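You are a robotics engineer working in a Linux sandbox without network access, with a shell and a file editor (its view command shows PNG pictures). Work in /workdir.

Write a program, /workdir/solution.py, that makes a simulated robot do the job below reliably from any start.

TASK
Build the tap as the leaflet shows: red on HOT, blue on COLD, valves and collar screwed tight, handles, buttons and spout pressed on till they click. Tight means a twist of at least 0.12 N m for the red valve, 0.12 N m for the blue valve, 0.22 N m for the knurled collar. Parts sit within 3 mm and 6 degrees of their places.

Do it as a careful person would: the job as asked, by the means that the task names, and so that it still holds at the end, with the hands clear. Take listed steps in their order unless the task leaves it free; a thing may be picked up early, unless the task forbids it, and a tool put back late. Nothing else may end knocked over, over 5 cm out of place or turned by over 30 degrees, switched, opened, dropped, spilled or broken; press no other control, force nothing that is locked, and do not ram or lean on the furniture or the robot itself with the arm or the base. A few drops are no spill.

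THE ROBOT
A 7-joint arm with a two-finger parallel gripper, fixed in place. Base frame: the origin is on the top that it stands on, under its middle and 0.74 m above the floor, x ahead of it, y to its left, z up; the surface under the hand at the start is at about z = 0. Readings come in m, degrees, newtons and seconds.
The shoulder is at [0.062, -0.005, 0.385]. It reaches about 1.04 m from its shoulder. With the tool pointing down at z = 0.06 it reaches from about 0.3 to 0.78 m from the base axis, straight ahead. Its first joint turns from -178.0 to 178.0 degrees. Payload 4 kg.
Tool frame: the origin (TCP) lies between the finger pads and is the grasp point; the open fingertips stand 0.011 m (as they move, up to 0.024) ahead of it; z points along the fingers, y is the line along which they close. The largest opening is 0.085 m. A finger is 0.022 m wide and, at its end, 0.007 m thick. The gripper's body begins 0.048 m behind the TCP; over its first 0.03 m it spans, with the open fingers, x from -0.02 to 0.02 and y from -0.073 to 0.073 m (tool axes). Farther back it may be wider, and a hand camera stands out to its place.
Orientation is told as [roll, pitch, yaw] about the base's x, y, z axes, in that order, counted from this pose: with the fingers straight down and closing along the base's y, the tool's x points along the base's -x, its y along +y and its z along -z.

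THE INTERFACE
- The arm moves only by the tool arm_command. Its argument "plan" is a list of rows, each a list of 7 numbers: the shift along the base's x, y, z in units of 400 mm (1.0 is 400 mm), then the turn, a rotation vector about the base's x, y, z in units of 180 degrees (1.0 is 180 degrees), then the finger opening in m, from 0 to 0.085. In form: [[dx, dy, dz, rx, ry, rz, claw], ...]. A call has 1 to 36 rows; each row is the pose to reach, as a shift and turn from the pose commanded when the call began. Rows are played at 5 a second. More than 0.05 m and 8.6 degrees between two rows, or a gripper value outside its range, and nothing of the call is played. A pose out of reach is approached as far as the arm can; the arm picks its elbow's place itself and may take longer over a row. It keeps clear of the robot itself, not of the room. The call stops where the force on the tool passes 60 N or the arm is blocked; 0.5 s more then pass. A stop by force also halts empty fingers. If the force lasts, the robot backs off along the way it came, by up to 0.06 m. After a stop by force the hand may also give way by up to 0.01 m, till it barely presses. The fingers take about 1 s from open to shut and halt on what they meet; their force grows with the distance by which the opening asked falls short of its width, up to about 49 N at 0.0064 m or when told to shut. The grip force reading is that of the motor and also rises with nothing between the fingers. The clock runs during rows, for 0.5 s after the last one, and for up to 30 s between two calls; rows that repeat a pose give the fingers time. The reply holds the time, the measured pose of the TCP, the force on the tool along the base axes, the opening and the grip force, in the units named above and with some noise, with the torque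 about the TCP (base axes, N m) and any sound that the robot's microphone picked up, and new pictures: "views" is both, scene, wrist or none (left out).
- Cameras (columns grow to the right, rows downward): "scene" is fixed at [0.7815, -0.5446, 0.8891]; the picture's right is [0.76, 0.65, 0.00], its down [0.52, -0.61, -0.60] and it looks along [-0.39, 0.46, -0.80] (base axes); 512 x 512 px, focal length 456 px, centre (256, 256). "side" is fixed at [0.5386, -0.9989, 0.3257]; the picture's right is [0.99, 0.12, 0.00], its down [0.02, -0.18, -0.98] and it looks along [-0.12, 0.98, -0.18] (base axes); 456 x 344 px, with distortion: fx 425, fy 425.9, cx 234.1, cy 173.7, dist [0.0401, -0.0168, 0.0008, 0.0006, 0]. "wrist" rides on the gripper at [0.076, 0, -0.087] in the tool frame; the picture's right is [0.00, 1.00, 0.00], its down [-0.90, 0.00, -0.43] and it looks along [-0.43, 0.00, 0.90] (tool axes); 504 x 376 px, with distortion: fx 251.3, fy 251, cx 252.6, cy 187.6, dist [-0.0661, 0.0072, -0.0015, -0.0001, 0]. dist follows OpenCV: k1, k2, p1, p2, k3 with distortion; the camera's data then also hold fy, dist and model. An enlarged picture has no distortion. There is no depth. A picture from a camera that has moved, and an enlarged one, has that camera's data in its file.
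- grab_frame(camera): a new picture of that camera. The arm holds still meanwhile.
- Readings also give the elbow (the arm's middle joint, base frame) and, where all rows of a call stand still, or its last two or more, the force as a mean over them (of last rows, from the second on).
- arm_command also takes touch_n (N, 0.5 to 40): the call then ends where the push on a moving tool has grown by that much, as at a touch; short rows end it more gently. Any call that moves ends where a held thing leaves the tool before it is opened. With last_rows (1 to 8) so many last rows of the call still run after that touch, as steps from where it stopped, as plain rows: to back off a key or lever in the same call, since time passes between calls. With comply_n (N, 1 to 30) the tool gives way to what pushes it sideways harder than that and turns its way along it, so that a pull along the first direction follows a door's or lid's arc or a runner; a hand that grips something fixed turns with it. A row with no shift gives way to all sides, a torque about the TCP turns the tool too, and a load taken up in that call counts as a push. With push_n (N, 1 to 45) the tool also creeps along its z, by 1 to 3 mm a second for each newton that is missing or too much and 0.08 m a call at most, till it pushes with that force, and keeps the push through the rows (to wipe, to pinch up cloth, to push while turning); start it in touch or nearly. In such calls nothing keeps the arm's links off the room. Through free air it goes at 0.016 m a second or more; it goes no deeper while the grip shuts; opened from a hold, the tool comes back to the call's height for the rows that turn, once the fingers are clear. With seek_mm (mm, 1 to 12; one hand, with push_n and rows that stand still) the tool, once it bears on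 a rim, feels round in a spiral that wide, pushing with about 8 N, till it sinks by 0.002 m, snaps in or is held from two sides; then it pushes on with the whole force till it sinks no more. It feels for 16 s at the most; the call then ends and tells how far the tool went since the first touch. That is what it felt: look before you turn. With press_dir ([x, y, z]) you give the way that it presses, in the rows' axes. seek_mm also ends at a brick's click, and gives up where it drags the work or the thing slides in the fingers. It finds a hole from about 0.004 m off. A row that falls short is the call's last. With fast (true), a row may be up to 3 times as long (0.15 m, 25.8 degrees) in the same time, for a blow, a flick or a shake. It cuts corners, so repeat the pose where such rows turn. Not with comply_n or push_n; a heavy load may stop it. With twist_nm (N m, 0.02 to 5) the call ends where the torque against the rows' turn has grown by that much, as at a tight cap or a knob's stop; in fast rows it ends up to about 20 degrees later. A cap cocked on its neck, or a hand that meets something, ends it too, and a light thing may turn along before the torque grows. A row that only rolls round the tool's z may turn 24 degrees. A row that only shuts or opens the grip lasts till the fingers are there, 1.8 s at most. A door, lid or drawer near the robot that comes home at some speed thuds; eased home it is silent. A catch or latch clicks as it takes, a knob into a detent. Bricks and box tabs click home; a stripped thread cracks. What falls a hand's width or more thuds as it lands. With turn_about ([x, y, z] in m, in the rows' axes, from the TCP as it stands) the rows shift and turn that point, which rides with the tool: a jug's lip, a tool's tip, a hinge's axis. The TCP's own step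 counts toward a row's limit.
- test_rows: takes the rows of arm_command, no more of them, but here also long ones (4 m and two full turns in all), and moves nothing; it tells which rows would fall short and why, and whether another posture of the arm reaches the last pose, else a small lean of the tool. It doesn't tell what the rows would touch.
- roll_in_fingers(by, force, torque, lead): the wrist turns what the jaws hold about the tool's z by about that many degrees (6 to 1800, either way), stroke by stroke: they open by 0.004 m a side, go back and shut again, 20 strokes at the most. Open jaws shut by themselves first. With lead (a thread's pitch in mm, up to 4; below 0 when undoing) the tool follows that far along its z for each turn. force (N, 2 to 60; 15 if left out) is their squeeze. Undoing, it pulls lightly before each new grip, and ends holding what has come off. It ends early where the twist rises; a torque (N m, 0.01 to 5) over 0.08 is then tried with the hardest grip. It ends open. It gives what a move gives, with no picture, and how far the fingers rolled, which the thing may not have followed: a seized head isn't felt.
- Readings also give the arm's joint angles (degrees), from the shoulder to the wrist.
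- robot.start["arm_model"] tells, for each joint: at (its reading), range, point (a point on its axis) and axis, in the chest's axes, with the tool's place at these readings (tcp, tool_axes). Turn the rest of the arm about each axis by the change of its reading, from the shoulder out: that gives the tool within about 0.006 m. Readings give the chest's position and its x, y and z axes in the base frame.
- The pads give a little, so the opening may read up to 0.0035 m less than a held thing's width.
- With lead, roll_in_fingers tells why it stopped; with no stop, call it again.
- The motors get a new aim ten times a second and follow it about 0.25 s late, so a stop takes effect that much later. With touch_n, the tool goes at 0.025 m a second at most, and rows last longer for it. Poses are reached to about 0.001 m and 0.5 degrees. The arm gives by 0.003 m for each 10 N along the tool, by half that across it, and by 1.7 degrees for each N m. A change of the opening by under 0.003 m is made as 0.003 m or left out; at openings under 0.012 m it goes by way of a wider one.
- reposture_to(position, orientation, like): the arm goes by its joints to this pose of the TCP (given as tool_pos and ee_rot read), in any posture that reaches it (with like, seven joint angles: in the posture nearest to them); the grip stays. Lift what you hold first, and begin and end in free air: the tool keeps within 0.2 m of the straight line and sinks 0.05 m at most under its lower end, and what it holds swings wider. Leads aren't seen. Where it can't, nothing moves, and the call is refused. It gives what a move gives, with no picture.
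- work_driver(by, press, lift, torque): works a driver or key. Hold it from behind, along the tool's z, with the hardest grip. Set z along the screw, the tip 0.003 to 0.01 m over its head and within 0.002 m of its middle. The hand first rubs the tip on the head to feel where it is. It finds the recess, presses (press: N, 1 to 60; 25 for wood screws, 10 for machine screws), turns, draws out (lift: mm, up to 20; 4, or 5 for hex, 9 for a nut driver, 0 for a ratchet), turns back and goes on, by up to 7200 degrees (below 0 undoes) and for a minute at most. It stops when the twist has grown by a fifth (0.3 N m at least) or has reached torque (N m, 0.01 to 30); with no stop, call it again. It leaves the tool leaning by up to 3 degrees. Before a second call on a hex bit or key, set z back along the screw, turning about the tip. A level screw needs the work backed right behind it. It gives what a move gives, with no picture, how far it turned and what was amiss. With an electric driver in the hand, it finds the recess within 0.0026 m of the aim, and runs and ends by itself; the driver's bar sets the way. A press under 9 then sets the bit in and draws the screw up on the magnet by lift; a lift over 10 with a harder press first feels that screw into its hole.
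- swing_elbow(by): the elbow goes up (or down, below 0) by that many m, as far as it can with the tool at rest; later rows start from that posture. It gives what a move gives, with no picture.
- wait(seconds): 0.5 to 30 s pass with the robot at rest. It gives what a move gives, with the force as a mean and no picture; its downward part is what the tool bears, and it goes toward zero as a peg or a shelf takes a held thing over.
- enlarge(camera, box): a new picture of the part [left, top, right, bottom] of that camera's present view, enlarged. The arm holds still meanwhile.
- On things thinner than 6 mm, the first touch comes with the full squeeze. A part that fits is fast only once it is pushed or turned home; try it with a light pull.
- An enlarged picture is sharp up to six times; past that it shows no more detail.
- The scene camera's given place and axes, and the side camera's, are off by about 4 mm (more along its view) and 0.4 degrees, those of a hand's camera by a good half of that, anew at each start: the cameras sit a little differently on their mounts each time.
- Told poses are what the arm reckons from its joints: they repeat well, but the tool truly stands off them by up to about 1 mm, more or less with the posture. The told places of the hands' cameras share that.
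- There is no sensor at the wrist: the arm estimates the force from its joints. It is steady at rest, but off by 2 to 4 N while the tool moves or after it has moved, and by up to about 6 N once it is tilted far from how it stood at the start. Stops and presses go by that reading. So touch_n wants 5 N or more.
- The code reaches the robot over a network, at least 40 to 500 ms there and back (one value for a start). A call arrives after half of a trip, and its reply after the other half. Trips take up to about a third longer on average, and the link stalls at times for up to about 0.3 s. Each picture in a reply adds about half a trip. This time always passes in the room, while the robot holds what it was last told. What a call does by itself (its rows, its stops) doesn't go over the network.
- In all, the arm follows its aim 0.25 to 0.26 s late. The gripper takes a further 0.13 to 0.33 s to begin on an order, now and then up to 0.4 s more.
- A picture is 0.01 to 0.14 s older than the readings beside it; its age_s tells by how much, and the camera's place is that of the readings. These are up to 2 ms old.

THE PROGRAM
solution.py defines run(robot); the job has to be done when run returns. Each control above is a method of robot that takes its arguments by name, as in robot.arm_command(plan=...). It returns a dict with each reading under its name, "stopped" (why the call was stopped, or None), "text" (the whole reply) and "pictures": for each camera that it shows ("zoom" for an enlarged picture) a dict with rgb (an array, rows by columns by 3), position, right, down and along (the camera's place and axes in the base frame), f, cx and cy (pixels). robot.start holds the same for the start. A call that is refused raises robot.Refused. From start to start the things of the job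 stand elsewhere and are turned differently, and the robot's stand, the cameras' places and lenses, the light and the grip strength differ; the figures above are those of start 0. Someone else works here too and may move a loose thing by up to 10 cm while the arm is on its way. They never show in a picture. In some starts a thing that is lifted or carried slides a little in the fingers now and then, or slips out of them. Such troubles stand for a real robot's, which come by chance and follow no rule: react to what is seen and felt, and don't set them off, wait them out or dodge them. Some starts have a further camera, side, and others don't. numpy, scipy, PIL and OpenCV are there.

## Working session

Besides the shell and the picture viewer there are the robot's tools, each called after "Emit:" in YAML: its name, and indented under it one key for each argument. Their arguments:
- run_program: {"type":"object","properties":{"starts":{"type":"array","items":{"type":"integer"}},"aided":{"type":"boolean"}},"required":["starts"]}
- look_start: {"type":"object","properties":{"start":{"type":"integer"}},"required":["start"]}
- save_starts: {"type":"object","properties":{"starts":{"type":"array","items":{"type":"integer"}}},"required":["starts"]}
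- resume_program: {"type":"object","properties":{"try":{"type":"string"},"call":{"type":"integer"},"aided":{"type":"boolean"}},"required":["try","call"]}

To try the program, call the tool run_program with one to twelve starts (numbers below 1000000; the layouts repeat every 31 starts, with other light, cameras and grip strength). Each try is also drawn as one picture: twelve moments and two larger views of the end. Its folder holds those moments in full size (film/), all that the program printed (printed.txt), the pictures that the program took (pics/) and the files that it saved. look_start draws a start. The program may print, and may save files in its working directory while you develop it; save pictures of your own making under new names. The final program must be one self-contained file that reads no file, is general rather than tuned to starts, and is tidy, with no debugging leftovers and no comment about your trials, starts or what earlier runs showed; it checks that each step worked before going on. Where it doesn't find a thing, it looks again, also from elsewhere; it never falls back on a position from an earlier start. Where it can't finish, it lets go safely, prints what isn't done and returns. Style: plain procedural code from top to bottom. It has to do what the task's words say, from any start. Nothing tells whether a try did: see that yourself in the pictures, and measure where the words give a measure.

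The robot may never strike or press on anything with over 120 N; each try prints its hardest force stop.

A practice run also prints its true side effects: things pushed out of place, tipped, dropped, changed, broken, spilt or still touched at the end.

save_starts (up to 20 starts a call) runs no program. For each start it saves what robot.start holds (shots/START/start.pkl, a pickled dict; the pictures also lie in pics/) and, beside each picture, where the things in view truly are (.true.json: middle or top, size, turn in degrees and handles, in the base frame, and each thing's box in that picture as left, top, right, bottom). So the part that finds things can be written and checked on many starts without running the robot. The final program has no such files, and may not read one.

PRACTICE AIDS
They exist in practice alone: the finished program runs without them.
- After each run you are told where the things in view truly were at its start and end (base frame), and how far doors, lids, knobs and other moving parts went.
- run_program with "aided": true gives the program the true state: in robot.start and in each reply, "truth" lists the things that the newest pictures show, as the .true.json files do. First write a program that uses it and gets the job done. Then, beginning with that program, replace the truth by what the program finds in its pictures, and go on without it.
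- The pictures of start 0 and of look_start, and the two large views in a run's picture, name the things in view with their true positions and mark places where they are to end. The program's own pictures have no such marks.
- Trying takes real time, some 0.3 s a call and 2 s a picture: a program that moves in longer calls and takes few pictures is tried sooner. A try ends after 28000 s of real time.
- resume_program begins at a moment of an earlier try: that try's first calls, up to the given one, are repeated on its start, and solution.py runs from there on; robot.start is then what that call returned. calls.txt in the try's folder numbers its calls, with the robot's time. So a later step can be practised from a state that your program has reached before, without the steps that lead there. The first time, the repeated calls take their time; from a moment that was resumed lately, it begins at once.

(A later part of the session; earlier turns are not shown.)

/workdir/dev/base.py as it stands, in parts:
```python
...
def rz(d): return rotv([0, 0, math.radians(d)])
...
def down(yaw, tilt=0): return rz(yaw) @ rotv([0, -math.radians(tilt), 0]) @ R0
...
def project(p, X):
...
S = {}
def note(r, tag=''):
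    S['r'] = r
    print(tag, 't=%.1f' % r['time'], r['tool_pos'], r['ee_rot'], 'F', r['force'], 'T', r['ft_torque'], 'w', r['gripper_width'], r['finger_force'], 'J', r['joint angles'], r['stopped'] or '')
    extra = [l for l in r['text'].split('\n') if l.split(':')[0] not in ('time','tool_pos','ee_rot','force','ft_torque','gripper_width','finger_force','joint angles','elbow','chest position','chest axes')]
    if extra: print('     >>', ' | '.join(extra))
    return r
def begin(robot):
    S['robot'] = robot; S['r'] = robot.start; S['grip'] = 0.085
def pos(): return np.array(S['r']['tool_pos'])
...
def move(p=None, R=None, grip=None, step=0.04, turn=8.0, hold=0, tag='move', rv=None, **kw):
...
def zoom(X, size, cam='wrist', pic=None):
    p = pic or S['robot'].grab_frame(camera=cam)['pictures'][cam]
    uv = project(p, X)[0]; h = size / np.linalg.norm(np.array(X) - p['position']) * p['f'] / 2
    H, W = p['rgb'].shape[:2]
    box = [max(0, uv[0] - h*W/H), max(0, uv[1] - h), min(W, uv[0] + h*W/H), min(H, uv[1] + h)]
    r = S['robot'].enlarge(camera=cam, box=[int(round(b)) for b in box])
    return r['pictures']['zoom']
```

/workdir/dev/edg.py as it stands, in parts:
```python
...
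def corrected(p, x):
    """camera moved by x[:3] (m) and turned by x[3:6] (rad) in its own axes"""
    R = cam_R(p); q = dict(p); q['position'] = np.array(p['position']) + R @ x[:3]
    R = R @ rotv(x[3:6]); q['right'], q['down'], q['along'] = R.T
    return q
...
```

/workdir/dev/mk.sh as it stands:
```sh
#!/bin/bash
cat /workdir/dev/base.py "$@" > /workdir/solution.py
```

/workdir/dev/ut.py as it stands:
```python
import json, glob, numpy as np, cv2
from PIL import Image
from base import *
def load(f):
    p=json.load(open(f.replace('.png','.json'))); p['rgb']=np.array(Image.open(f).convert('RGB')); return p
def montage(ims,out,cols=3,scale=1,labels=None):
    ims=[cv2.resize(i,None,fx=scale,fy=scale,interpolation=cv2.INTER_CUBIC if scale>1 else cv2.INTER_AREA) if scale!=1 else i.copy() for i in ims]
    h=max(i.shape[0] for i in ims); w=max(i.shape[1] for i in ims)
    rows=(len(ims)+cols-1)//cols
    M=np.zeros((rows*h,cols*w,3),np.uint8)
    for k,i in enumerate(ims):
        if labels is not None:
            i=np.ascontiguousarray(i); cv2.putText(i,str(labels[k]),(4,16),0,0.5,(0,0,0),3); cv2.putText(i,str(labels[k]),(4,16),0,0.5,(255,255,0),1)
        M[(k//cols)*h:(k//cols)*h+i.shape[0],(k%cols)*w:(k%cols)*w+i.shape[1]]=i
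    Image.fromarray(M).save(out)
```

View /tmp/a.png

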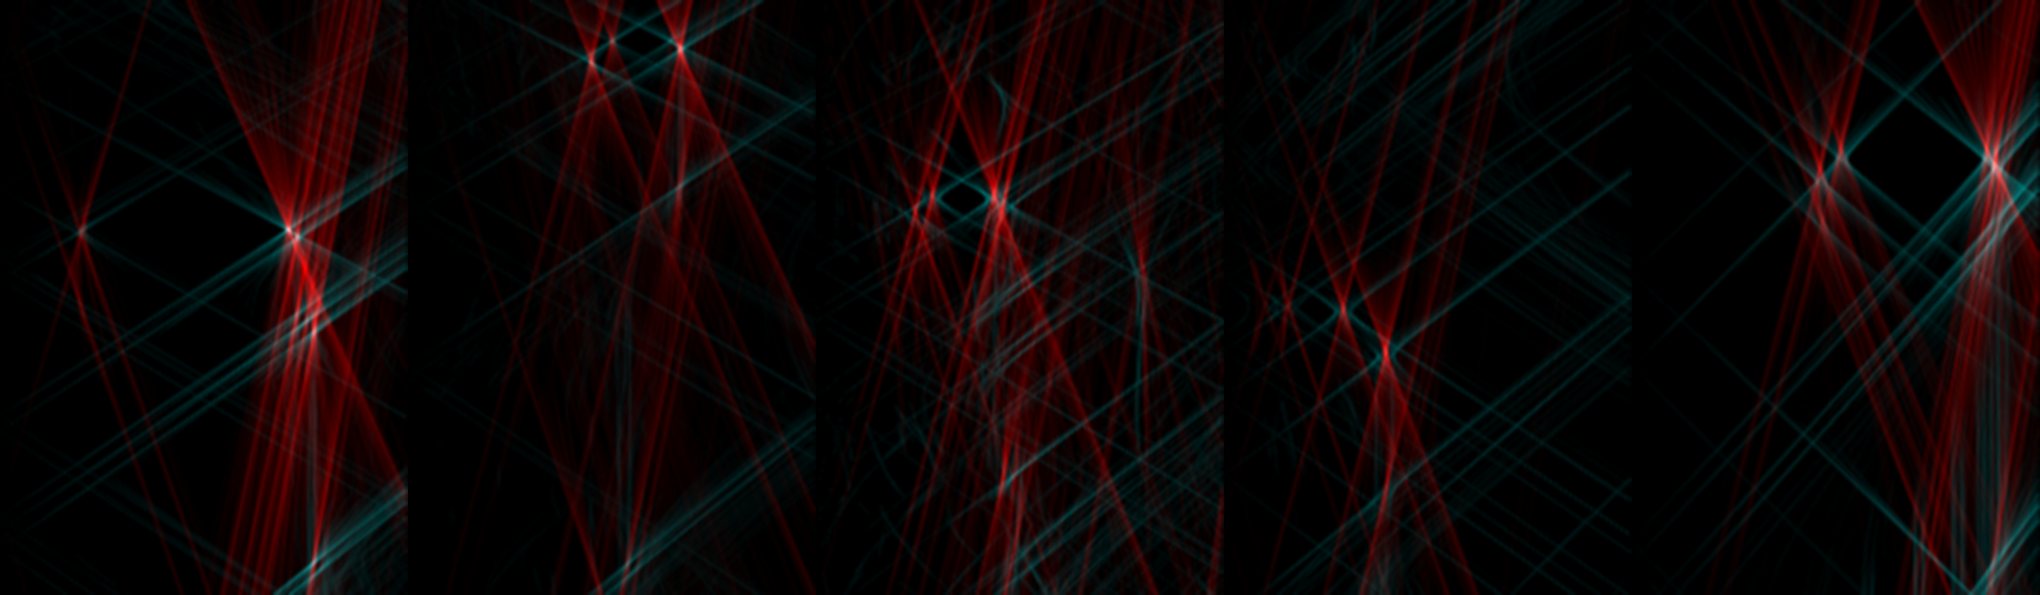

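```bash
cd /workdir/dev && cat > tr.py <<'EOF'
from ut import *
def truth(i):
    T={}
    for c in ['scene','wrist','side']:
        try:
            for t in json.load(open(f'/workdir/shots/{i}/pics/000_{c}.true.json'))['things']:
                T[(t['name'],tuple(t['centre']))]=t
        except FileNotFoundError: pass
    return list(T.values())
def start(i): return pickle.load(open(f'/workdir/shots/{i}/start.pkl','rb'))
def tap_guess(i):
    sp=[t for t in truth(i) if 'swan' in t['name']][0]
    R=rz(sp['yaw']); return np.array([*sp['centre'][:2],0])+R@[0.25,0.0055,0],R
EOF
python3 - <<'EOF'
from tr import *
ims=[]
for i in range(16):
    s=start(i); p=s['pictures']['scene']; C,R=tap_guess(i)
    res=0.0022
    gx=np.arange(-0.5,0.62,res); gy=np.arange(0.42,-0.42,-res)
    X,Y=np.meshgrid(gx,gy)
    W=np.c_[X.ravel(),Y.ravel(),np.full(X.size,0.015)]@R.T+C
    uv=project(p,W).astype(np.float32)-.5
    im=cv2.remap(p['rgb'],uv[:,0].reshape(X.shape),uv[:,1].reshape(X.shape),cv2.INTER_LINEAR)
    px=lambda q:(int((q[0]+0.5)/res),int((0.42-q[1])/res))
    cv2.rectangle(im,px((-.14,.05)),px((.14,-.05)),(255,0,255))
    b=R.T@(np.array([0.06,0,0])-C); cv2.circle(im,px(b),8,(0,255,0),2)
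    for t in truth(i):
        q=R.T@(np.array(t['centre'])-C); cv2.circle(im,px(q),2,(0,255,255),-1)
    print(i,C.round(3),'base in tap frame',b.round(3),[((R.T@(np.array(t['centre'])-C)).round(3),t['yaw']) for t in truth(i) if t['name']=='leaflet'])
    ims.append(im)
montage(ims,'/tmp/a.png',4,labels=range(16))
EOF
```

```text
0 [ 0.504 -0.062  0.   ] base in tap frame [-0.357 -0.27   0.   ] [(array([0.043, 0.288, 0.133]), -33.0)]
1 [0.4   0.312 0.   ] base in tap frame [-0.34  -0.312  0.   ] []
2 [0.451 0.044 0.   ] base in tap frame [-0.307  0.246  0.   ] [(array([0.044, 0.234, 0.133]), 45.0)]
3 [0.522 0.115 0.   ] base in tap frame [-0.408  0.246  0.   ] []
4 [0.4   0.212 0.   ] base in tap frame [-0.34  -0.212  0.   ] [(array([-0.064,  0.3  ,  0.133]), 15.0)]
5 [0.504 0.062 0.   ] base in tap frame [ 0.358 -0.27   0.   ] [(array([0.007, 0.313, 0.133]), -131.0)]
6 [ 0.557 -0.221  0.   ] base in tap frame [0.508 0.195 0.   ] [(array([-0.007,  0.314,  0.133]), 147.0)]
7 [0.486 0.08  0.   ] base in tap frame [-0.357  0.245  0.   ] [(array([0.072, 0.296, 0.133]), 32.0)]
8 [0.574 0.132 0.   ] base in tap frame [ 0.457 -0.27   0.   ] []
9 [ 0.504 -0.062  0.   ] base in tap frame [-0.357 -0.27   0.   ] [(array([0.011, 0.294, 0.133]), -41.0)]
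10 [ 0.557 -0.292  0.   ] base in tap frame [0.558 0.145 0.   ] []
11 [0.522 0.186 0.   ] base in tap frame [-0.458  0.195  0.   ] []
12 [0.6   0.212 0.   ] base in tap frame [-0.54  -0.212  0.   ] []
13 [ 0.557 -0.291  0.   ] base in tap frame [0.558 0.146 0.   ] []
14 [0.486 0.151 0.   ] base in tap frame [-0.408  0.195  0.   ] []
15 [0.486 0.221 0.   ] base in tap frame [-0.457  0.145  0.   ] []
```

View /tmp/a.png

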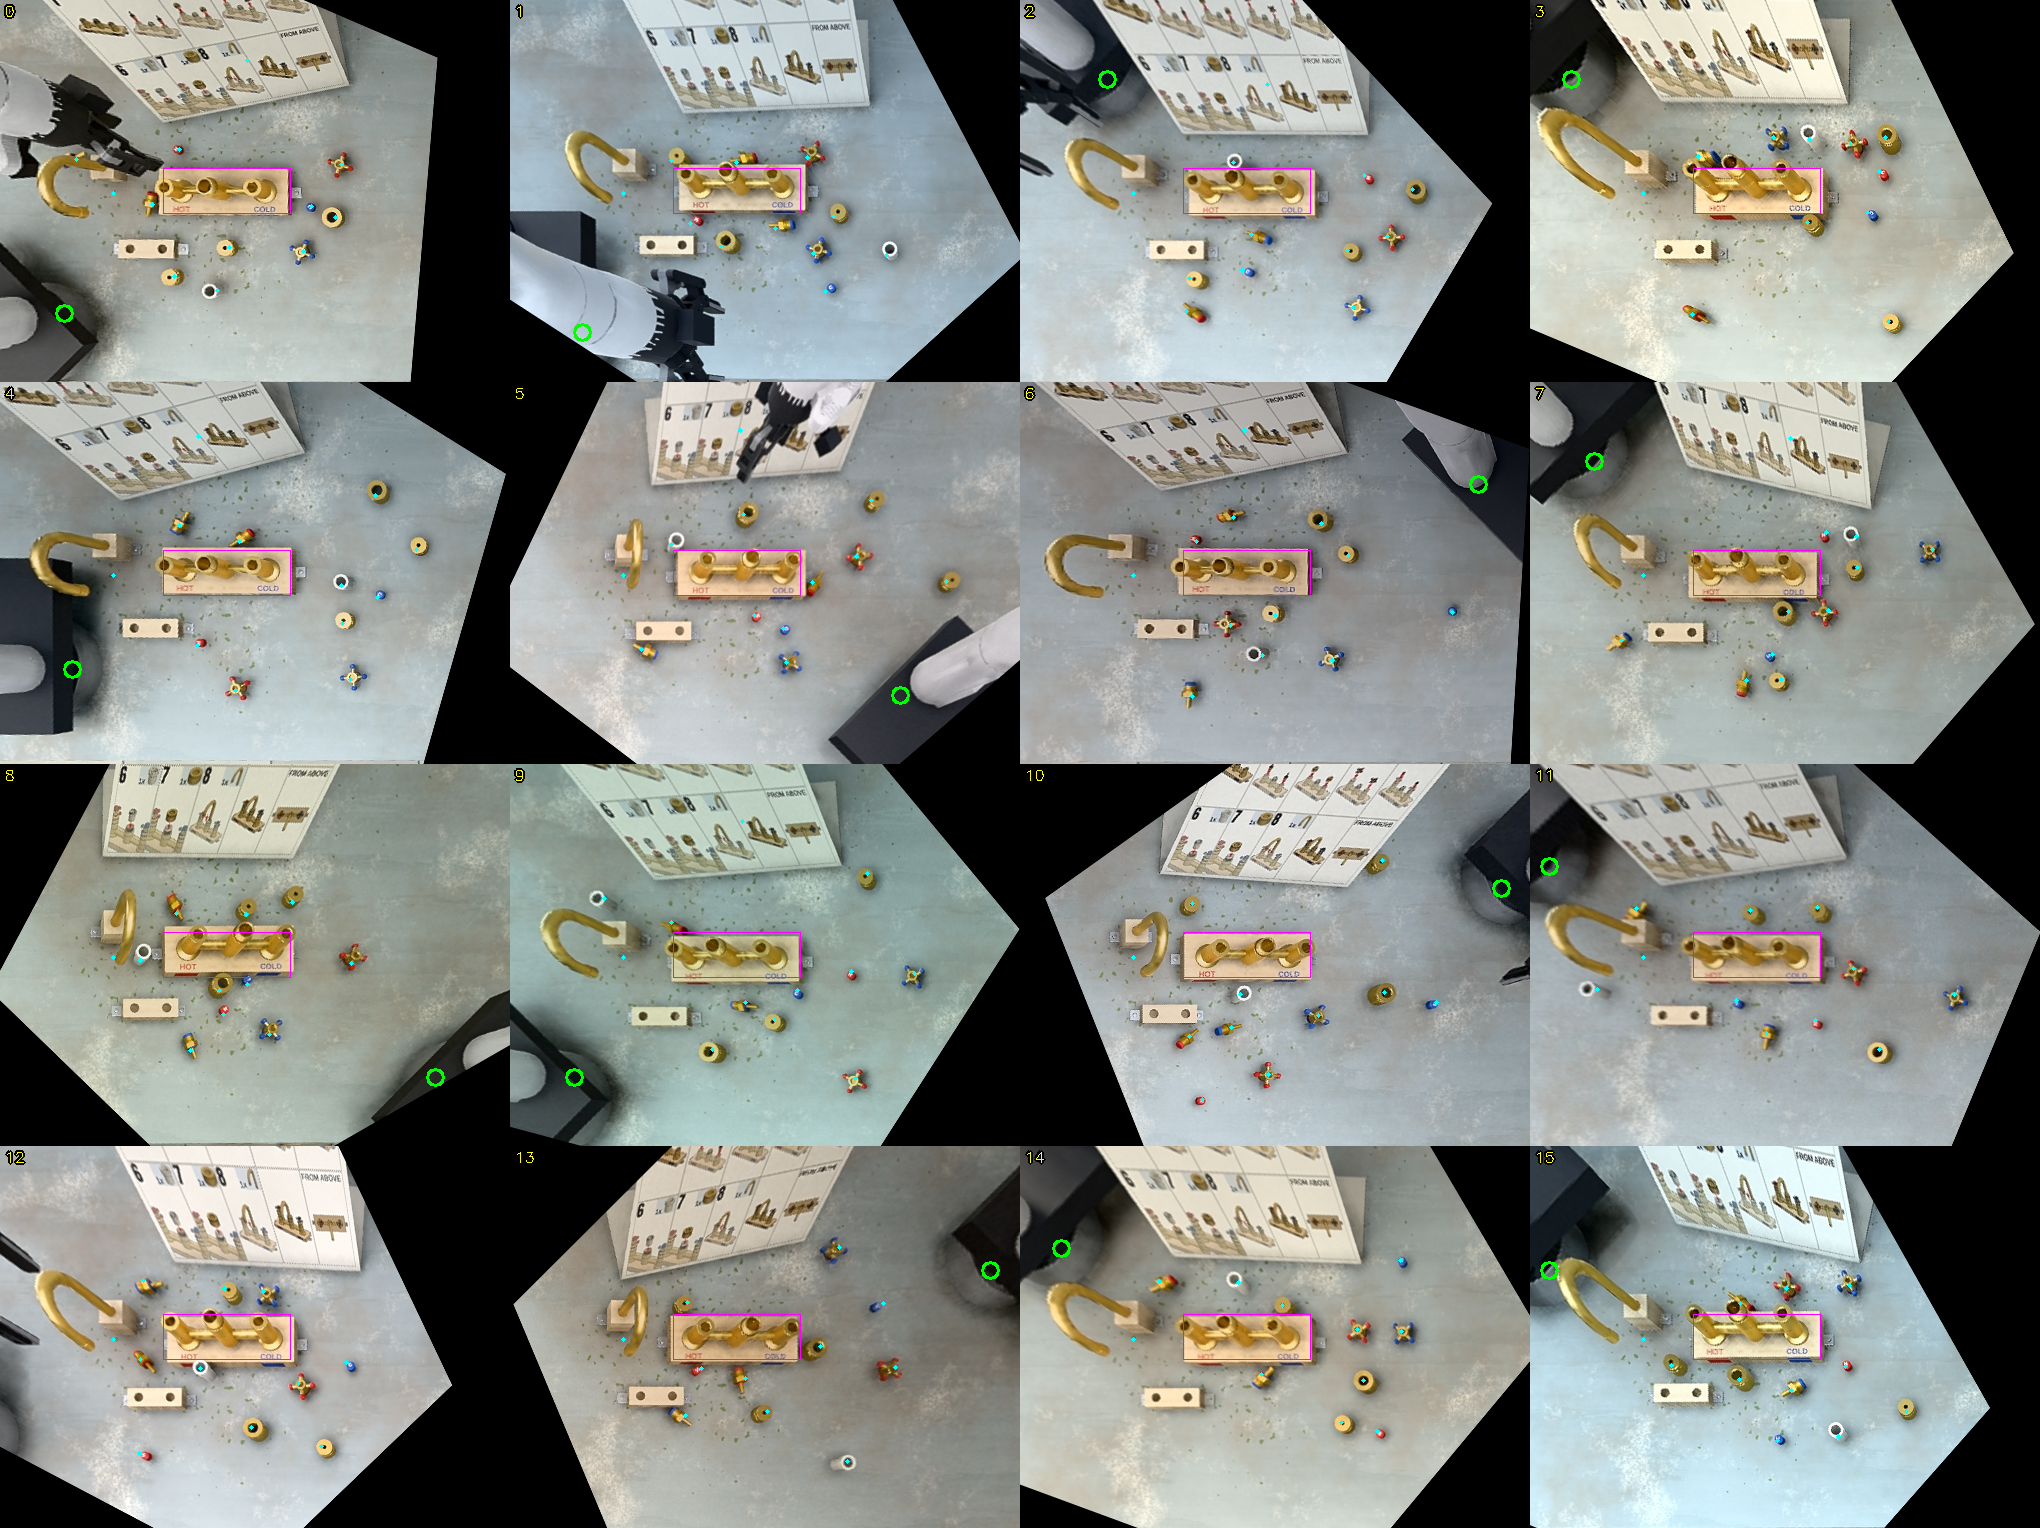

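```bash
cd /workdir/dev && cat >> edg.py <<'EOF'
def plane_view(p, o, ex, ey, xr, yr, res, grid=0.01):
    gx=np.arange(xr[0],xr[1],res)+res/2; gy=np.arange(yr[1],yr[0],-res)-res/2
    X,Y=np.meshgrid(gx,gy)
    W=np.array(o)+X.reshape(-1,1)*np.array(ex)+Y.reshape(-1,1)*np.array(ey)
    uv=project(p,W).astype(np.float32)-.5
    im=cv2.remap(p['rgb'],uv[:,0].reshape(X.shape),uv[:,1].reshape(X.shape),cv2.INTER_CUBIC)
    ov=im.copy()
    for k in range(math.ceil(xr[0]/grid),math.floor(xr[1]/grid)+1):
        x=int(round((k*grid-xr[0])/res-.5)); cv2.line(ov,(x,0),(x,im.shape[0]),(0,255,255),1); cv2.putText(im,'%g'%round(k*grid*1000),(x+2,im.shape[0]-4),0,0.4,(255,0,255),1);cv2.putText(ov,'%g'%round(k*grid*1000),(x+2,im.shape[0]-4),0,0.4,(255,0,255),1)
    for k in range(math.ceil(yr[0]/grid),math.floor(yr[1]/grid)+1):
        y=int(round((yr[1]-k*grid)/res-.5)); cv2.line(ov,(0,y),(im.shape[1],y),(0,255,255),1); cv2.putText(im,'%g'%round(k*grid*1000),(2,y-2),0,0.4,(255,0,255),1);cv2.putText(ov,'%g'%round(k*grid*1000),(2,y-2),0,0.4,(255,0,255),1)
    return cv2.addWeighted(im,0.6,ov,0.4,0)
EOF
python3 - <<'EOF'
from ut import *
from edg import *
cal=np.load('cal0.npy')
L=lambda r,i:corrected(load('../runs/%03d_start0/pics/%03d_zoom.png'%(r,i)),cal)
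a=np.radians(-19); s=np.array([np.cos(a),np.sin(a),0]); t=np.array([-s[1],s[0],0])
ims=[plane_view(L(4,48),[0.320,0.222,0.012],s,t,(-.035,.035),(-.02,.02),0.00007,0.005)]
a=np.radians(23); s=np.array([np.cos(a),np.sin(a),0]); t=np.array([-s[1],s[0],0])
ims.append(plane_view(L(4,19),[0.5298,-0.2746,0.015],s,t,(-.035,.035),(-.035,.035),0.0001,0.005))
R=rz(-45); C=np.array([0.5037,-0.0626,0])
ims.append(plane_view(L(4,53),C+R@[-0.25,0,0],R[:,1],[0,0,1],(-.08,.08),(0,.18),0.00025,0.01))
ims.append(plane_view(L(4,40),C+[0,0,0.02],R[:,0],R[:,1],(-.27,-.06),(-.18,-.04),0.00022,0.01))
montage(ims,'/tmp/a.png',2)
# gripper
p=load('../runs/003_start0/pics/002_zoom.png'); ims=[]
ims.append(plane_view(p,[0.5404,-0.0589,0.2811],[1,0,0],[0,0,1],(-.12,.12),(-.04,.26),0.0004,0.02))
for i in (7,12,16):
    p=load('../runs/003_start0/pics/%03d_zoom.png'%i)
    ims.append(plane_view(p,[0.4502,-0.1004,0.27],[1,0,0],[0,0,1],(-.09,.09),(-.04,.26),0.0004,0.02))
Image.fromarray(np.hstack(ims)).save('/tmp/b.png')
EOF
```

```text
(no output)
```

View /tmp/a.png

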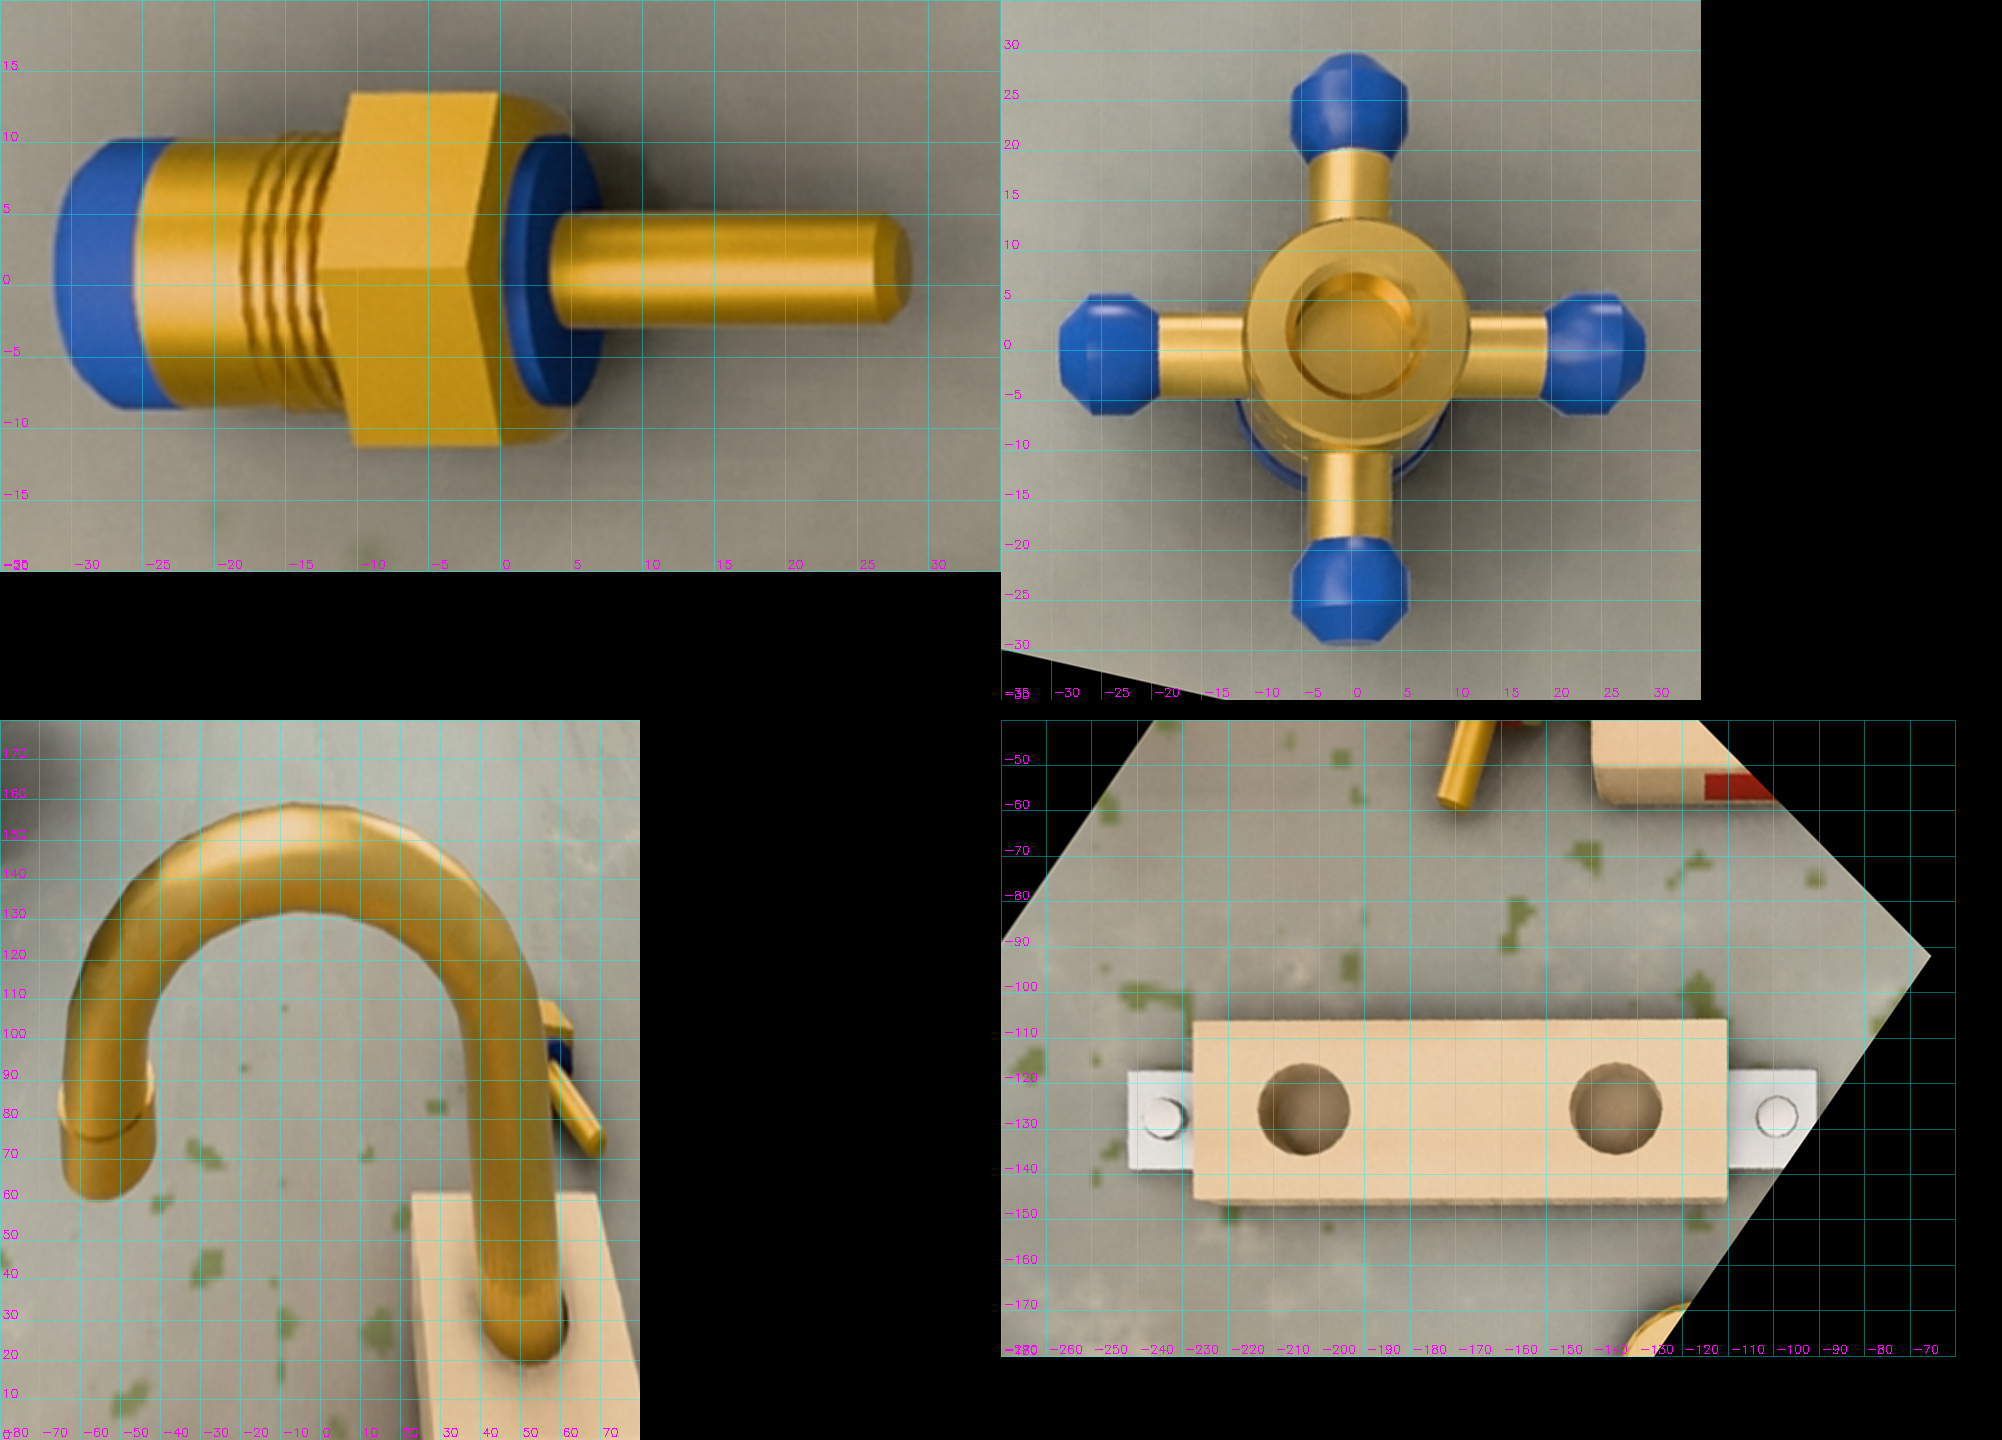

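View /tmp/b.png

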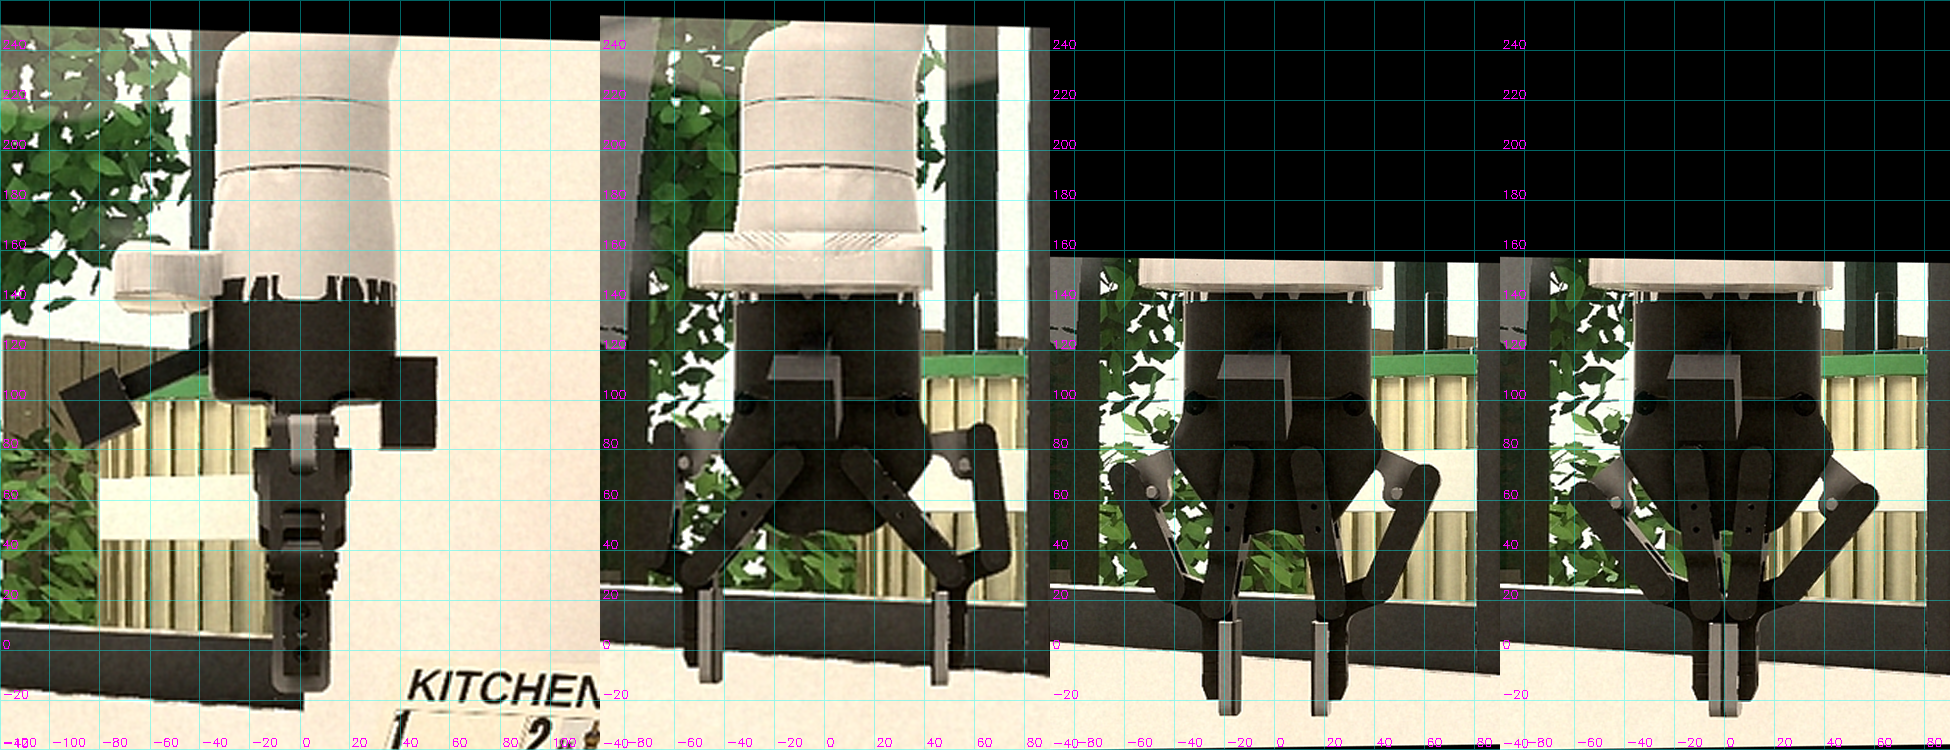

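```bash
cd /workdir/dev && cat > ex.py <<'EOF'
def tip(w): return 0.011+math.sqrt(0.0575**2-(w/2-0.0066)**2)-0.0448
def T(name,r=None):
    return [t for t in (r or S['robot'].start)['truth'] if name in t['name']]
def inhand(box=(168,190,336,316)):
    r=S['robot'].enlarge(camera='wrist',box=list(box))
    print('   truth:',[(t['name'],t['centre'],t['yaw'],t['tilt']) for t in r.get('truth',[])])
def exact(p,R,**kw):
    move(p,R,views='none',**kw); 
    for i in range(2):
        if np.linalg.norm(pos()-p)>0.0004: move(p,R,views='none',tag='fix')
C=np.array([0.4506,0.0438,0]); U=rz(45)[:,0]; V=rz(45)[:,1]; Z=np.array([0,0,1.])
EOF
cat > e4.py <<'EOF'
def run(robot):
    begin(robot)
    t0=time.time()
    print(robot.start['truth'])
    move([0.5,-0.2,0.27], rv=np.array([0,0,math.radians(120)]),views='none')
    c=np.array([0.543,-0.238,0.012]); s=rz(-177)[:,0]
    R=down(183,-45)
    tp=c+s*(0.0247-0.028)-Z*0.0027; g=tp-R[:,2]*0.0234
    exact(g+[0,0,0.06],R,grip=0.045)
    inhand((126,150,378,338))
    exact(g,R,step=0.02)
    inhand()
    move(grip=0.0,views='none')
    inhand()
    move(g+[0,0,0.12],views='none')
    inhand()
    # valve frame in tool
    o=R.T@(c-0.028*s-g)
    R2=down(135,45); H=C-0.09*U+Z*0.07
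    p=H-R2@o
    exact(p+Z*0.05,R2)
    inhand((126,150,378,338))
    exact(p+Z*0.006,R2)
    inhand((126,150,378,338))
    zoom(H,0.12,'side')
    move(p-Z*0.02,step=0.002,touch_n=6,views='none',tag='insert')
    print('depth',p-pos())
    inhand((126,150,378,338))
    zoom(H,0.12,'side')
    move(grip=0.045,views='none')
    move(pos()-R2[:,2]*0.03+Z*0.04,views='none')
    exact(H+Z*0.09,down(135))
    inhand((168,120,336,246))
    exact(H+Z*(0.008+0.0234),down(135))
    move(grip=0.0,views='none')
    inhand()
    for i in range(3):
        r=note(robot.roll_in_fingers(by=720,force=30,torque=0.2,lead=1.5),'roll')
        inhand()
    zoom(H,0.12,'side')
    print('real',time.time()-t0)
EOF
./mk.sh ex.py e4.py
```

```text
(no output)
```

Emit:
run_program:
  starts: [2]
  aided: true

```text
start 2: the program ran to its end; ended at 147 s after 41 calls; force stops 0; side effects: none; picture: runs/006_start2/film.png
truly, at the start (base frame, m): valve shroud middle [0.7, 0.107, 0.01], turned 97.0 degrees; valve shroud middle [0.498, -0.183, 0.01], turned -170.0 degrees; white spout liner middle [0.386, 0.066, 0.016], turned -62.0 degrees; red valve middle [0.543, -0.238, 0.012], turned -87.0 degrees; red cross handle middle [0.74, 0.192, 0.011], turned -132.0 degrees; red index button middle [0.609, 0.249, 0.008], turned -55.0 degrees; blue valve middle [0.526, -0.017, 0.012], turned -66.0 degrees; blue cross handle middle [0.797, 0.028, 0.011], turned 121.0 degrees; blue index button middle [0.567, -0.088, 0.008], turned -7.0 degrees; knurled collar middle [0.707, 0.303, 0.012], turned 105.0 degrees; swan neck spout middle [0.278, -0.137, 0.081], turned 45.0 degrees; leaflet middle [0.317, 0.24, 0.133], turned 45.0 degrees
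truly, at the end (base frame, m): valve shroud middle [0.7, 0.107, 0.01], turned 97.0 degrees; valve shroud middle [0.498, -0.183, 0.01], turned -170.0 degrees; white spout liner middle [0.386, 0.066, 0.016], turned -62.0 degrees; red valve middle [0.389, -0.021, 0.078], turned -132.0 degrees; red cross handle middle [0.74, 0.192, 0.011], turned -132.0 degrees; red index button middle [0.609, 0.249, 0.008], turned -55.0 degrees; blue valve middle [0.526, -0.017, 0.012], turned -66.0 degrees; blue cross handle middle [0.797, 0.028, 0.011], turned 121.0 degrees; blue index button middle [0.567, -0.088, 0.008], turned -7.0 degrees; knurled collar middle [0.707, 0.303, 0.012], turned 105.0 degrees; swan neck spout middle [0.278, -0.137, 0.081], turned 45.0 degrees; leaflet middle [0.317, 0.24, 0.133], turned 45.0 degrees
016], -62.0, 0), ('red valve', [0.389, -0.021, 0.08], -134.0, 0), ('red cross handle', [0.74, 0.192, 0.011], -132.0, 0), ('red index button', [0.609, 0.249, 0.008], -55.0, 0), ('blue valve', [0.526, -0.017, 0.012], -66.0, 90), ('blue cross handle', [0.797, 0.028, 0.011], 121.0, 0), ('blue index button', [0.567, -0.088, 0.008], -7.0, 0), ('knurled collar', [0.707, 0.303, 0.012], 105.0, 0), ('swan neck spout', [0.278, -0.137, 0.081], 45.0, 3), ('leaflet', [0.317, 0.24, 0.133], 45.0, 0)]
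roll t=132.2 [0.3885, -0.0217, 0.0968] [-0.2, -0.2, 15.8] F [-1.8, 0.7, 0.4] T [-0.14, 0.03, 0.05] w 0.0415 0.0 J [20.8, 42.4, 34.1, 130.4, -62.4, 25.1, -98.6] the twist at the wrist rose to the torque asked for
     >> mean force: [-1.75, 0.75, 0.49] | fingers rolled: 332.0 | strokes: 4 | stopped: the twist at the wrist rose to the torque asked for
   truth: [('valve shroud', [0.7, 0.107, 0.01], 97.0, 0), ('valve shroud', [0.498, -0.183, 0.01], -170.0, 0), ('white spout liner', [0.386, 0.066, 0.016], -62.0, 0), ('red valve', [0.389, -0.021, 0.078], -128.0, 0), ('red cross handle', [0.74, 0.192, 0.011], -132.0, 0), ('red index button', [0.609, 0.249, 0.008], -55.0, 0), ('blue valve', [0.526, -0.017, 0.012], -66.0, 90), ('blue cross handle', [0.797, 0.028, 0.011], 121.0, 0), ('blue index button', [0.567, -0.088, 0.008], -7.0, 0), ('knurled collar', [0.707, 0.303, 0.012], 105.0, 0), ('swan neck spout', [0.278, -0.137, 0.081], 45.0, 3), ('leaflet', [0.317, 0.24, 0.133], 45.0, 0)]
roll t=145.5 [0.3886, -0.0217, 0.0969] [-0.3, -0.2, 9.8] F [-0.2, -0.3, -0.4] T [0.03, 0.14, -0.18] w 0.0412 0.1 J [21.9, 42.9, 35.7, 130.4, -63.4, 26.1, -103.6] the twist at the wrist rose to the torque asked for
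     >> mean force: [-0.24, -0.26, -0.38] | fingers rolled: 2.0 | strokes: 2 | stopped: the twist at the wrist rose to the torque asked for
   truth: [('valve shroud', [0.7, 0.107, 0.01], 97.0, 0), ('valve shroud', [0.498, -0.183, 0.01], -170.0, 0), ('white spout liner', [0.386, 0.066, 0.016], -62.0, 0), ('red valve', [0.389, -0.021, 0.078], -132.0, 0), ('red cross handle', [0.74, 0.192, 0.011], -132.0, 0), ('red index button', [0.609, 0.249, 0.008], -55.0, 0), ('blue valve', [0.526, -0.017, 0.012], -66.0, 90), ('blue cross handle', [0.797, 0.028, 0.011], 121.0, 0), ('blue index button', [0.567, -0.088, 0.008], -7.0, 0), ('knurled collar', [0.707, 0.303, 0.012], 105.0, 0), ('swan neck spout', [0.278, -0.137, 0.081], 45.0, 3), ('leaflet', [0.317, 0.24, 0.133], 45.0, 0)]
real 104.48746418952942
```

```bash
cd /workdir/dev && cat > pr.py <<'EOF'
import sys,re,ast
name=sys.argv[2:] 
for l in open(sys.argv[1]+'/printed.txt'):
    l=l.rstrip()
    if l.startswith('   truth:'):
        print('      T',[t for t in ast.literal_eval(l[10:]) if any(n in t[0] for n in name)])
    elif l.startswith("[{'name"): pass
    else:
        l=re.sub(r"joints allow a turn about the tool's z of: \[[^\]]*\]( \| )?",'',l)
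        if l.strip()!='>>': print(l[:330])
EOF
python3 pr.py ../runs/006_start2 'red valve'; cat > zz.py <<'EOF'
import sys
from ut import *
fs=sorted(glob.glob(sys.argv[1]+'/pics/*zoom*.png'))
if len(sys.argv)>2: fs=fs[eval('slice(%s)'%sys.argv[2])]
montage([load(f)['rgb'] for f in fs],'/tmp/a.png',4,1,labels=[f[-12:] for f in fs])
EOF
python3 zz.py ../runs/006_start2
```

```text
move t=3.6 [0.5002, -0.2004, 0.2698] [0.1, -0.3, 119.9] F [-0.6, -0.6, 0.6] T [0.16, 0.1, -0.19] w 0.0853 0.1 J [-11.9, 31.7, 19.9, 91.1, -12.0, 59.5, -24.9]
move t=6.5 [0.5295, -0.2385, 0.0864] [0.2, 45.3, -176.9] F [0.4, -1.8, 2.5] T [0.22, 0.26, 0.37] w 0.0452 0.1 J [-69.2, 63.7, -33.3, 122.3, 21.3, -27.2, 41.4]
fix t=7.4 [0.5294, -0.2387, 0.0852] [0.1, 45.2, -177.0] F [0.2, -2.0, 2.5] T [0.2, 0.2, 0.44] w 0.0452 0.0 J [-69.2, 63.8, -33.2, 122.1, 21.3, -27.0, 41.3]
fix t=8.4 [0.5298, -0.2384, 0.0857] [-0.5, 44.6, -177.4] F [0.5, -1.7, 2.7] T [0.18, 0.15, 0.33] w 0.0452 0.0 J [-69.0, 63.4, -33.4, 121.8, 21.0, -25.8, 40.8]
      T [('red valve', [0.543, -0.238, 0.012], -87.0, 90)]
move t=10.0 [0.5305, -0.2392, 0.0255] [0.1, 45.2, -176.9] F [0.8, -0.5, 1.1] T [0.03, 0.16, 0.17] w 0.0452 0.1 J [-68.0, 72.8, -30.5, 118.7, 22.7, -31.5, 44.9]
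fix t=11.0 [0.5296, -0.2391, 0.0267] [0.2, 45.1, -176.9] F [0.8, -0.7, 1.3] T [0.13, 0.21, 0.12] w 0.0452 0.2 J [-68.0, 72.6, -30.4, 118.9, 22.5, -31.6, 44.9]
fix t=11.9 [0.5297, -0.2384, 0.0253] [0.1, 45.1, -177.0] F [0.4, -0.7, 1.7] T [0.06, 0.13, 0.17] w 0.0452 0.1 J [-67.9, 72.8, -30.3, 118.8, 22.6, -31.7, 44.9]
      T [('red valve', [0.543, -0.238, 0.012], -87.0, 90)]
move t=13.8 [0.5296, -0.2385, 0.0254] [0.1, 45.1, -177.0] F [0.2, -1.0, 2.1] T [0.09, 0.14, 0.21] w 0.0275 41.1 J [-67.9, 72.8, -30.4, 118.8, 22.6, -31.7, 44.9]
     >> mean force: [0.31, -0.87, 1.9] | 
      T [('red valve', [0.543, -0.237, 0.012], -87.0, 90)]
move t=15.8 [0.5294, -0.2383, 0.1464] [0.2, 45.1, -176.9] F [0.4, -1.8, 0.5] T [0.32, 0.07, 0.08] w 0.0275 40.9 J [-71.7, 54.8, -38.0, 123.7, 19.7, -20.1, 37.8]
      T [('red valve', [0.543, -0.237, 0.133], -87.0, 90)]
move t=19.6 [0.3975, -0.0292, 0.1607] [-0.4, -45.2, 135.3] F [-1.5, 0.1, -3.6] T [0.1, 0.0, -0.45] w 0.0275 40.5 J [-23.8, 54.2, -5.1, 89.8, -14.3, 78.2, -17.3]
fix t=20.5 [0.3968, -0.0298, 0.1613] [0.2, -45.3, 134.9] F [-1.3, 1.1, -3.1] T [-0.12, 0.03, -0.4] w 0.0275 40.8 J [-23.7, 54.2, -5.0, 89.6, -14.2, 78.6, -17.6]
      T [('red valve', [0.388, -0.021, 0.149], -134.0, 1)]
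move t=22.0 [0.3969, -0.0295, 0.1171] [-0.1, -44.6, 135.1] F [-1.2, 0.9, -2.8] T [0.0, 0.15, -0.12] w 0.0275 40.9 J [-23.4, 58.7, -4.7, 89.8, -14.2, 73.4, -16.2]
      T [('red valve', [0.388, -0.02, 0.105], -134.0, 0)]
insert t=26.5 [0.3976, -0.0299, 0.0956] [0.0, -44.6, 135.0] F [0.8, 1.1, -2.2] T [0.09, 0.25, -0.18] w 0.0275 40.9 J [-23.4, 61.2, -4.5, 89.1, -14.3, 71.7, -15.6] stopped in row 13: the force on the tool changed by as much as was asked; the commanded pose now lies on the row's line, as far along as the tool got
     >> stopped in row 13: the force on the tool changed by as much as was asked; the commanded pose now lies on the row's line, as far along as the tool got
depth [-0.0008488   0.00026958  0.0156463 ]
      T [('red valve', [0.389, -0.021, 0.083], -134.0, 0)]
move t=29.4 [0.3965, -0.0302, 0.0955] [0.0, -44.6, 135.0] F [-1.1, 0.2, -2.6] T [0.23, 0.38, -0.17] w 0.0455 0.1 J [-23.4, 61.2, -4.5, 89.3, -14.3, 71.5, -15.5]
     >> mean force: [-0.33, 0.56, -2.47] | 
move t=30.7 [0.4117, -0.045, 0.1569] [0.0, -44.5, 134.9] F [-1.3, -0.1, -2.9] T [0.17, 0.26, -0.29] w 0.0455 0.1 J [-24.0, 55.6, -4.1, 85.9, -13.8, 80.3, -17.1]
move t=32.6 [0.387, -0.0196, 0.16] [-0.2, -0.1, 134.7] F [-1.2, -0.3, 1.0] T [0.09, -0.22, -0.07] w 0.0455 0.1 J [-0.1, 28.0, 5.0, 127.8, -6.2, 24.4, -35.1]
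      T [('red valve', [0.389, -0.021, 0.083], -134.0, 0)]
move t=34.2 [0.3864, -0.0195, 0.1006] [0.0, -0.3, 135.3] F [-0.8, -0.9, 1.3] T [0.13, -0.03, 0.06] w 0.0455 0.0 J [-2.1, 37.9, 2.5, 129.4, -7.8, 13.1, -33.1]
fix t=35.1 [0.3877, -0.0203, 0.1021] [0.1, 0.1, 134.9] F [-0.3, -0.8, 1.0] T [0.12, 0.02, -0.15] w 0.0455 0.1 J [-1.3, 37.6, 3.2, 129.4, -7.9, 13.1, -33.7]
fix t=36.2 [0.387, -0.0201, 0.102] [0.1, 0.1, 134.9] F [-0.5, -1.1, 0.8] T [0.2, -0.02, -0.17] w 0.0455 0.1 J [-1.4, 37.6, 3.1, 129.4, -7.9, 13.1, -33.6]
move t=37.8 [0.3865, -0.0197, 0.1015] [0.0, 0.1, 134.9] F [-0.9, -0.9, 1.4] T [0.04, -0.03, -0.18] w 0.0275 41.0 J [-1.3, 37.7, 3.0, 129.6, -7.9, 12.8, -33.6]
     >> mean force: [-0.63, -0.94, 1.25] | 
      T [('red valve', [0.389, -0.021, 0.083], -134.0, 0)]
roll t=89.9 [0.3884, -0.0222, 0.0982] [0.0, -0.1, -45.5] F [-0.1, -0.8, 0.7] T [-0.05, 0.05, 0.11] w 0.0415 0.1 J [28.8, 46.6, 46.7, 130.4, -69.5, 34.3, -152.7]
     >> mean force: [-0.04, -0.89, 0.83] | fingers rolled: 720.0 | strokes: 5
      T [('red valve', [0.389, -0.021, 0.08], -134.0, 0)]
roll t=132.2 [0.3885, -0.0217, 0.0968] [-0.2, -0.2, 15.8] F [-1.8, 0.7, 0.4] T [-0.14, 0.03, 0.05] w 0.0415 0.0 J [20.8, 42.4, 34.1, 130.4, -62.4, 25.1, -98.6] the twist at the wrist rose to the torque asked for
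     >> mean force: [-1.75, 0.75, 0.49] | fingers rolled: 332.0 | strokes: 4 | stopped: the twist at the wrist rose to the torque asked for
      T [('red valve', [0.389, -0.021, 0.078], -128.0, 0)]
roll t=145.5 [0.3886, -0.0217, 0.0969] [-0.3, -0.2, 9.8] F [-0.2, -0.3, -0.4] T [0.03, 0.14, -0.18] w 0.0412 0.1 J [21.9, 42.9, 35.7, 130.4, -63.4, 26.1, -103.6] the twist at the wrist rose to the torque asked for
     >> mean force: [-0.24, -0.26, -0.38] | fingers rolled: 2.0 | strokes: 2 | stopped: the twist at the wrist rose to the torque asked for
      T [('red valve', [0.389, -0.021, 0.078], -132.0, 0)]
real 104.48746418952942
```

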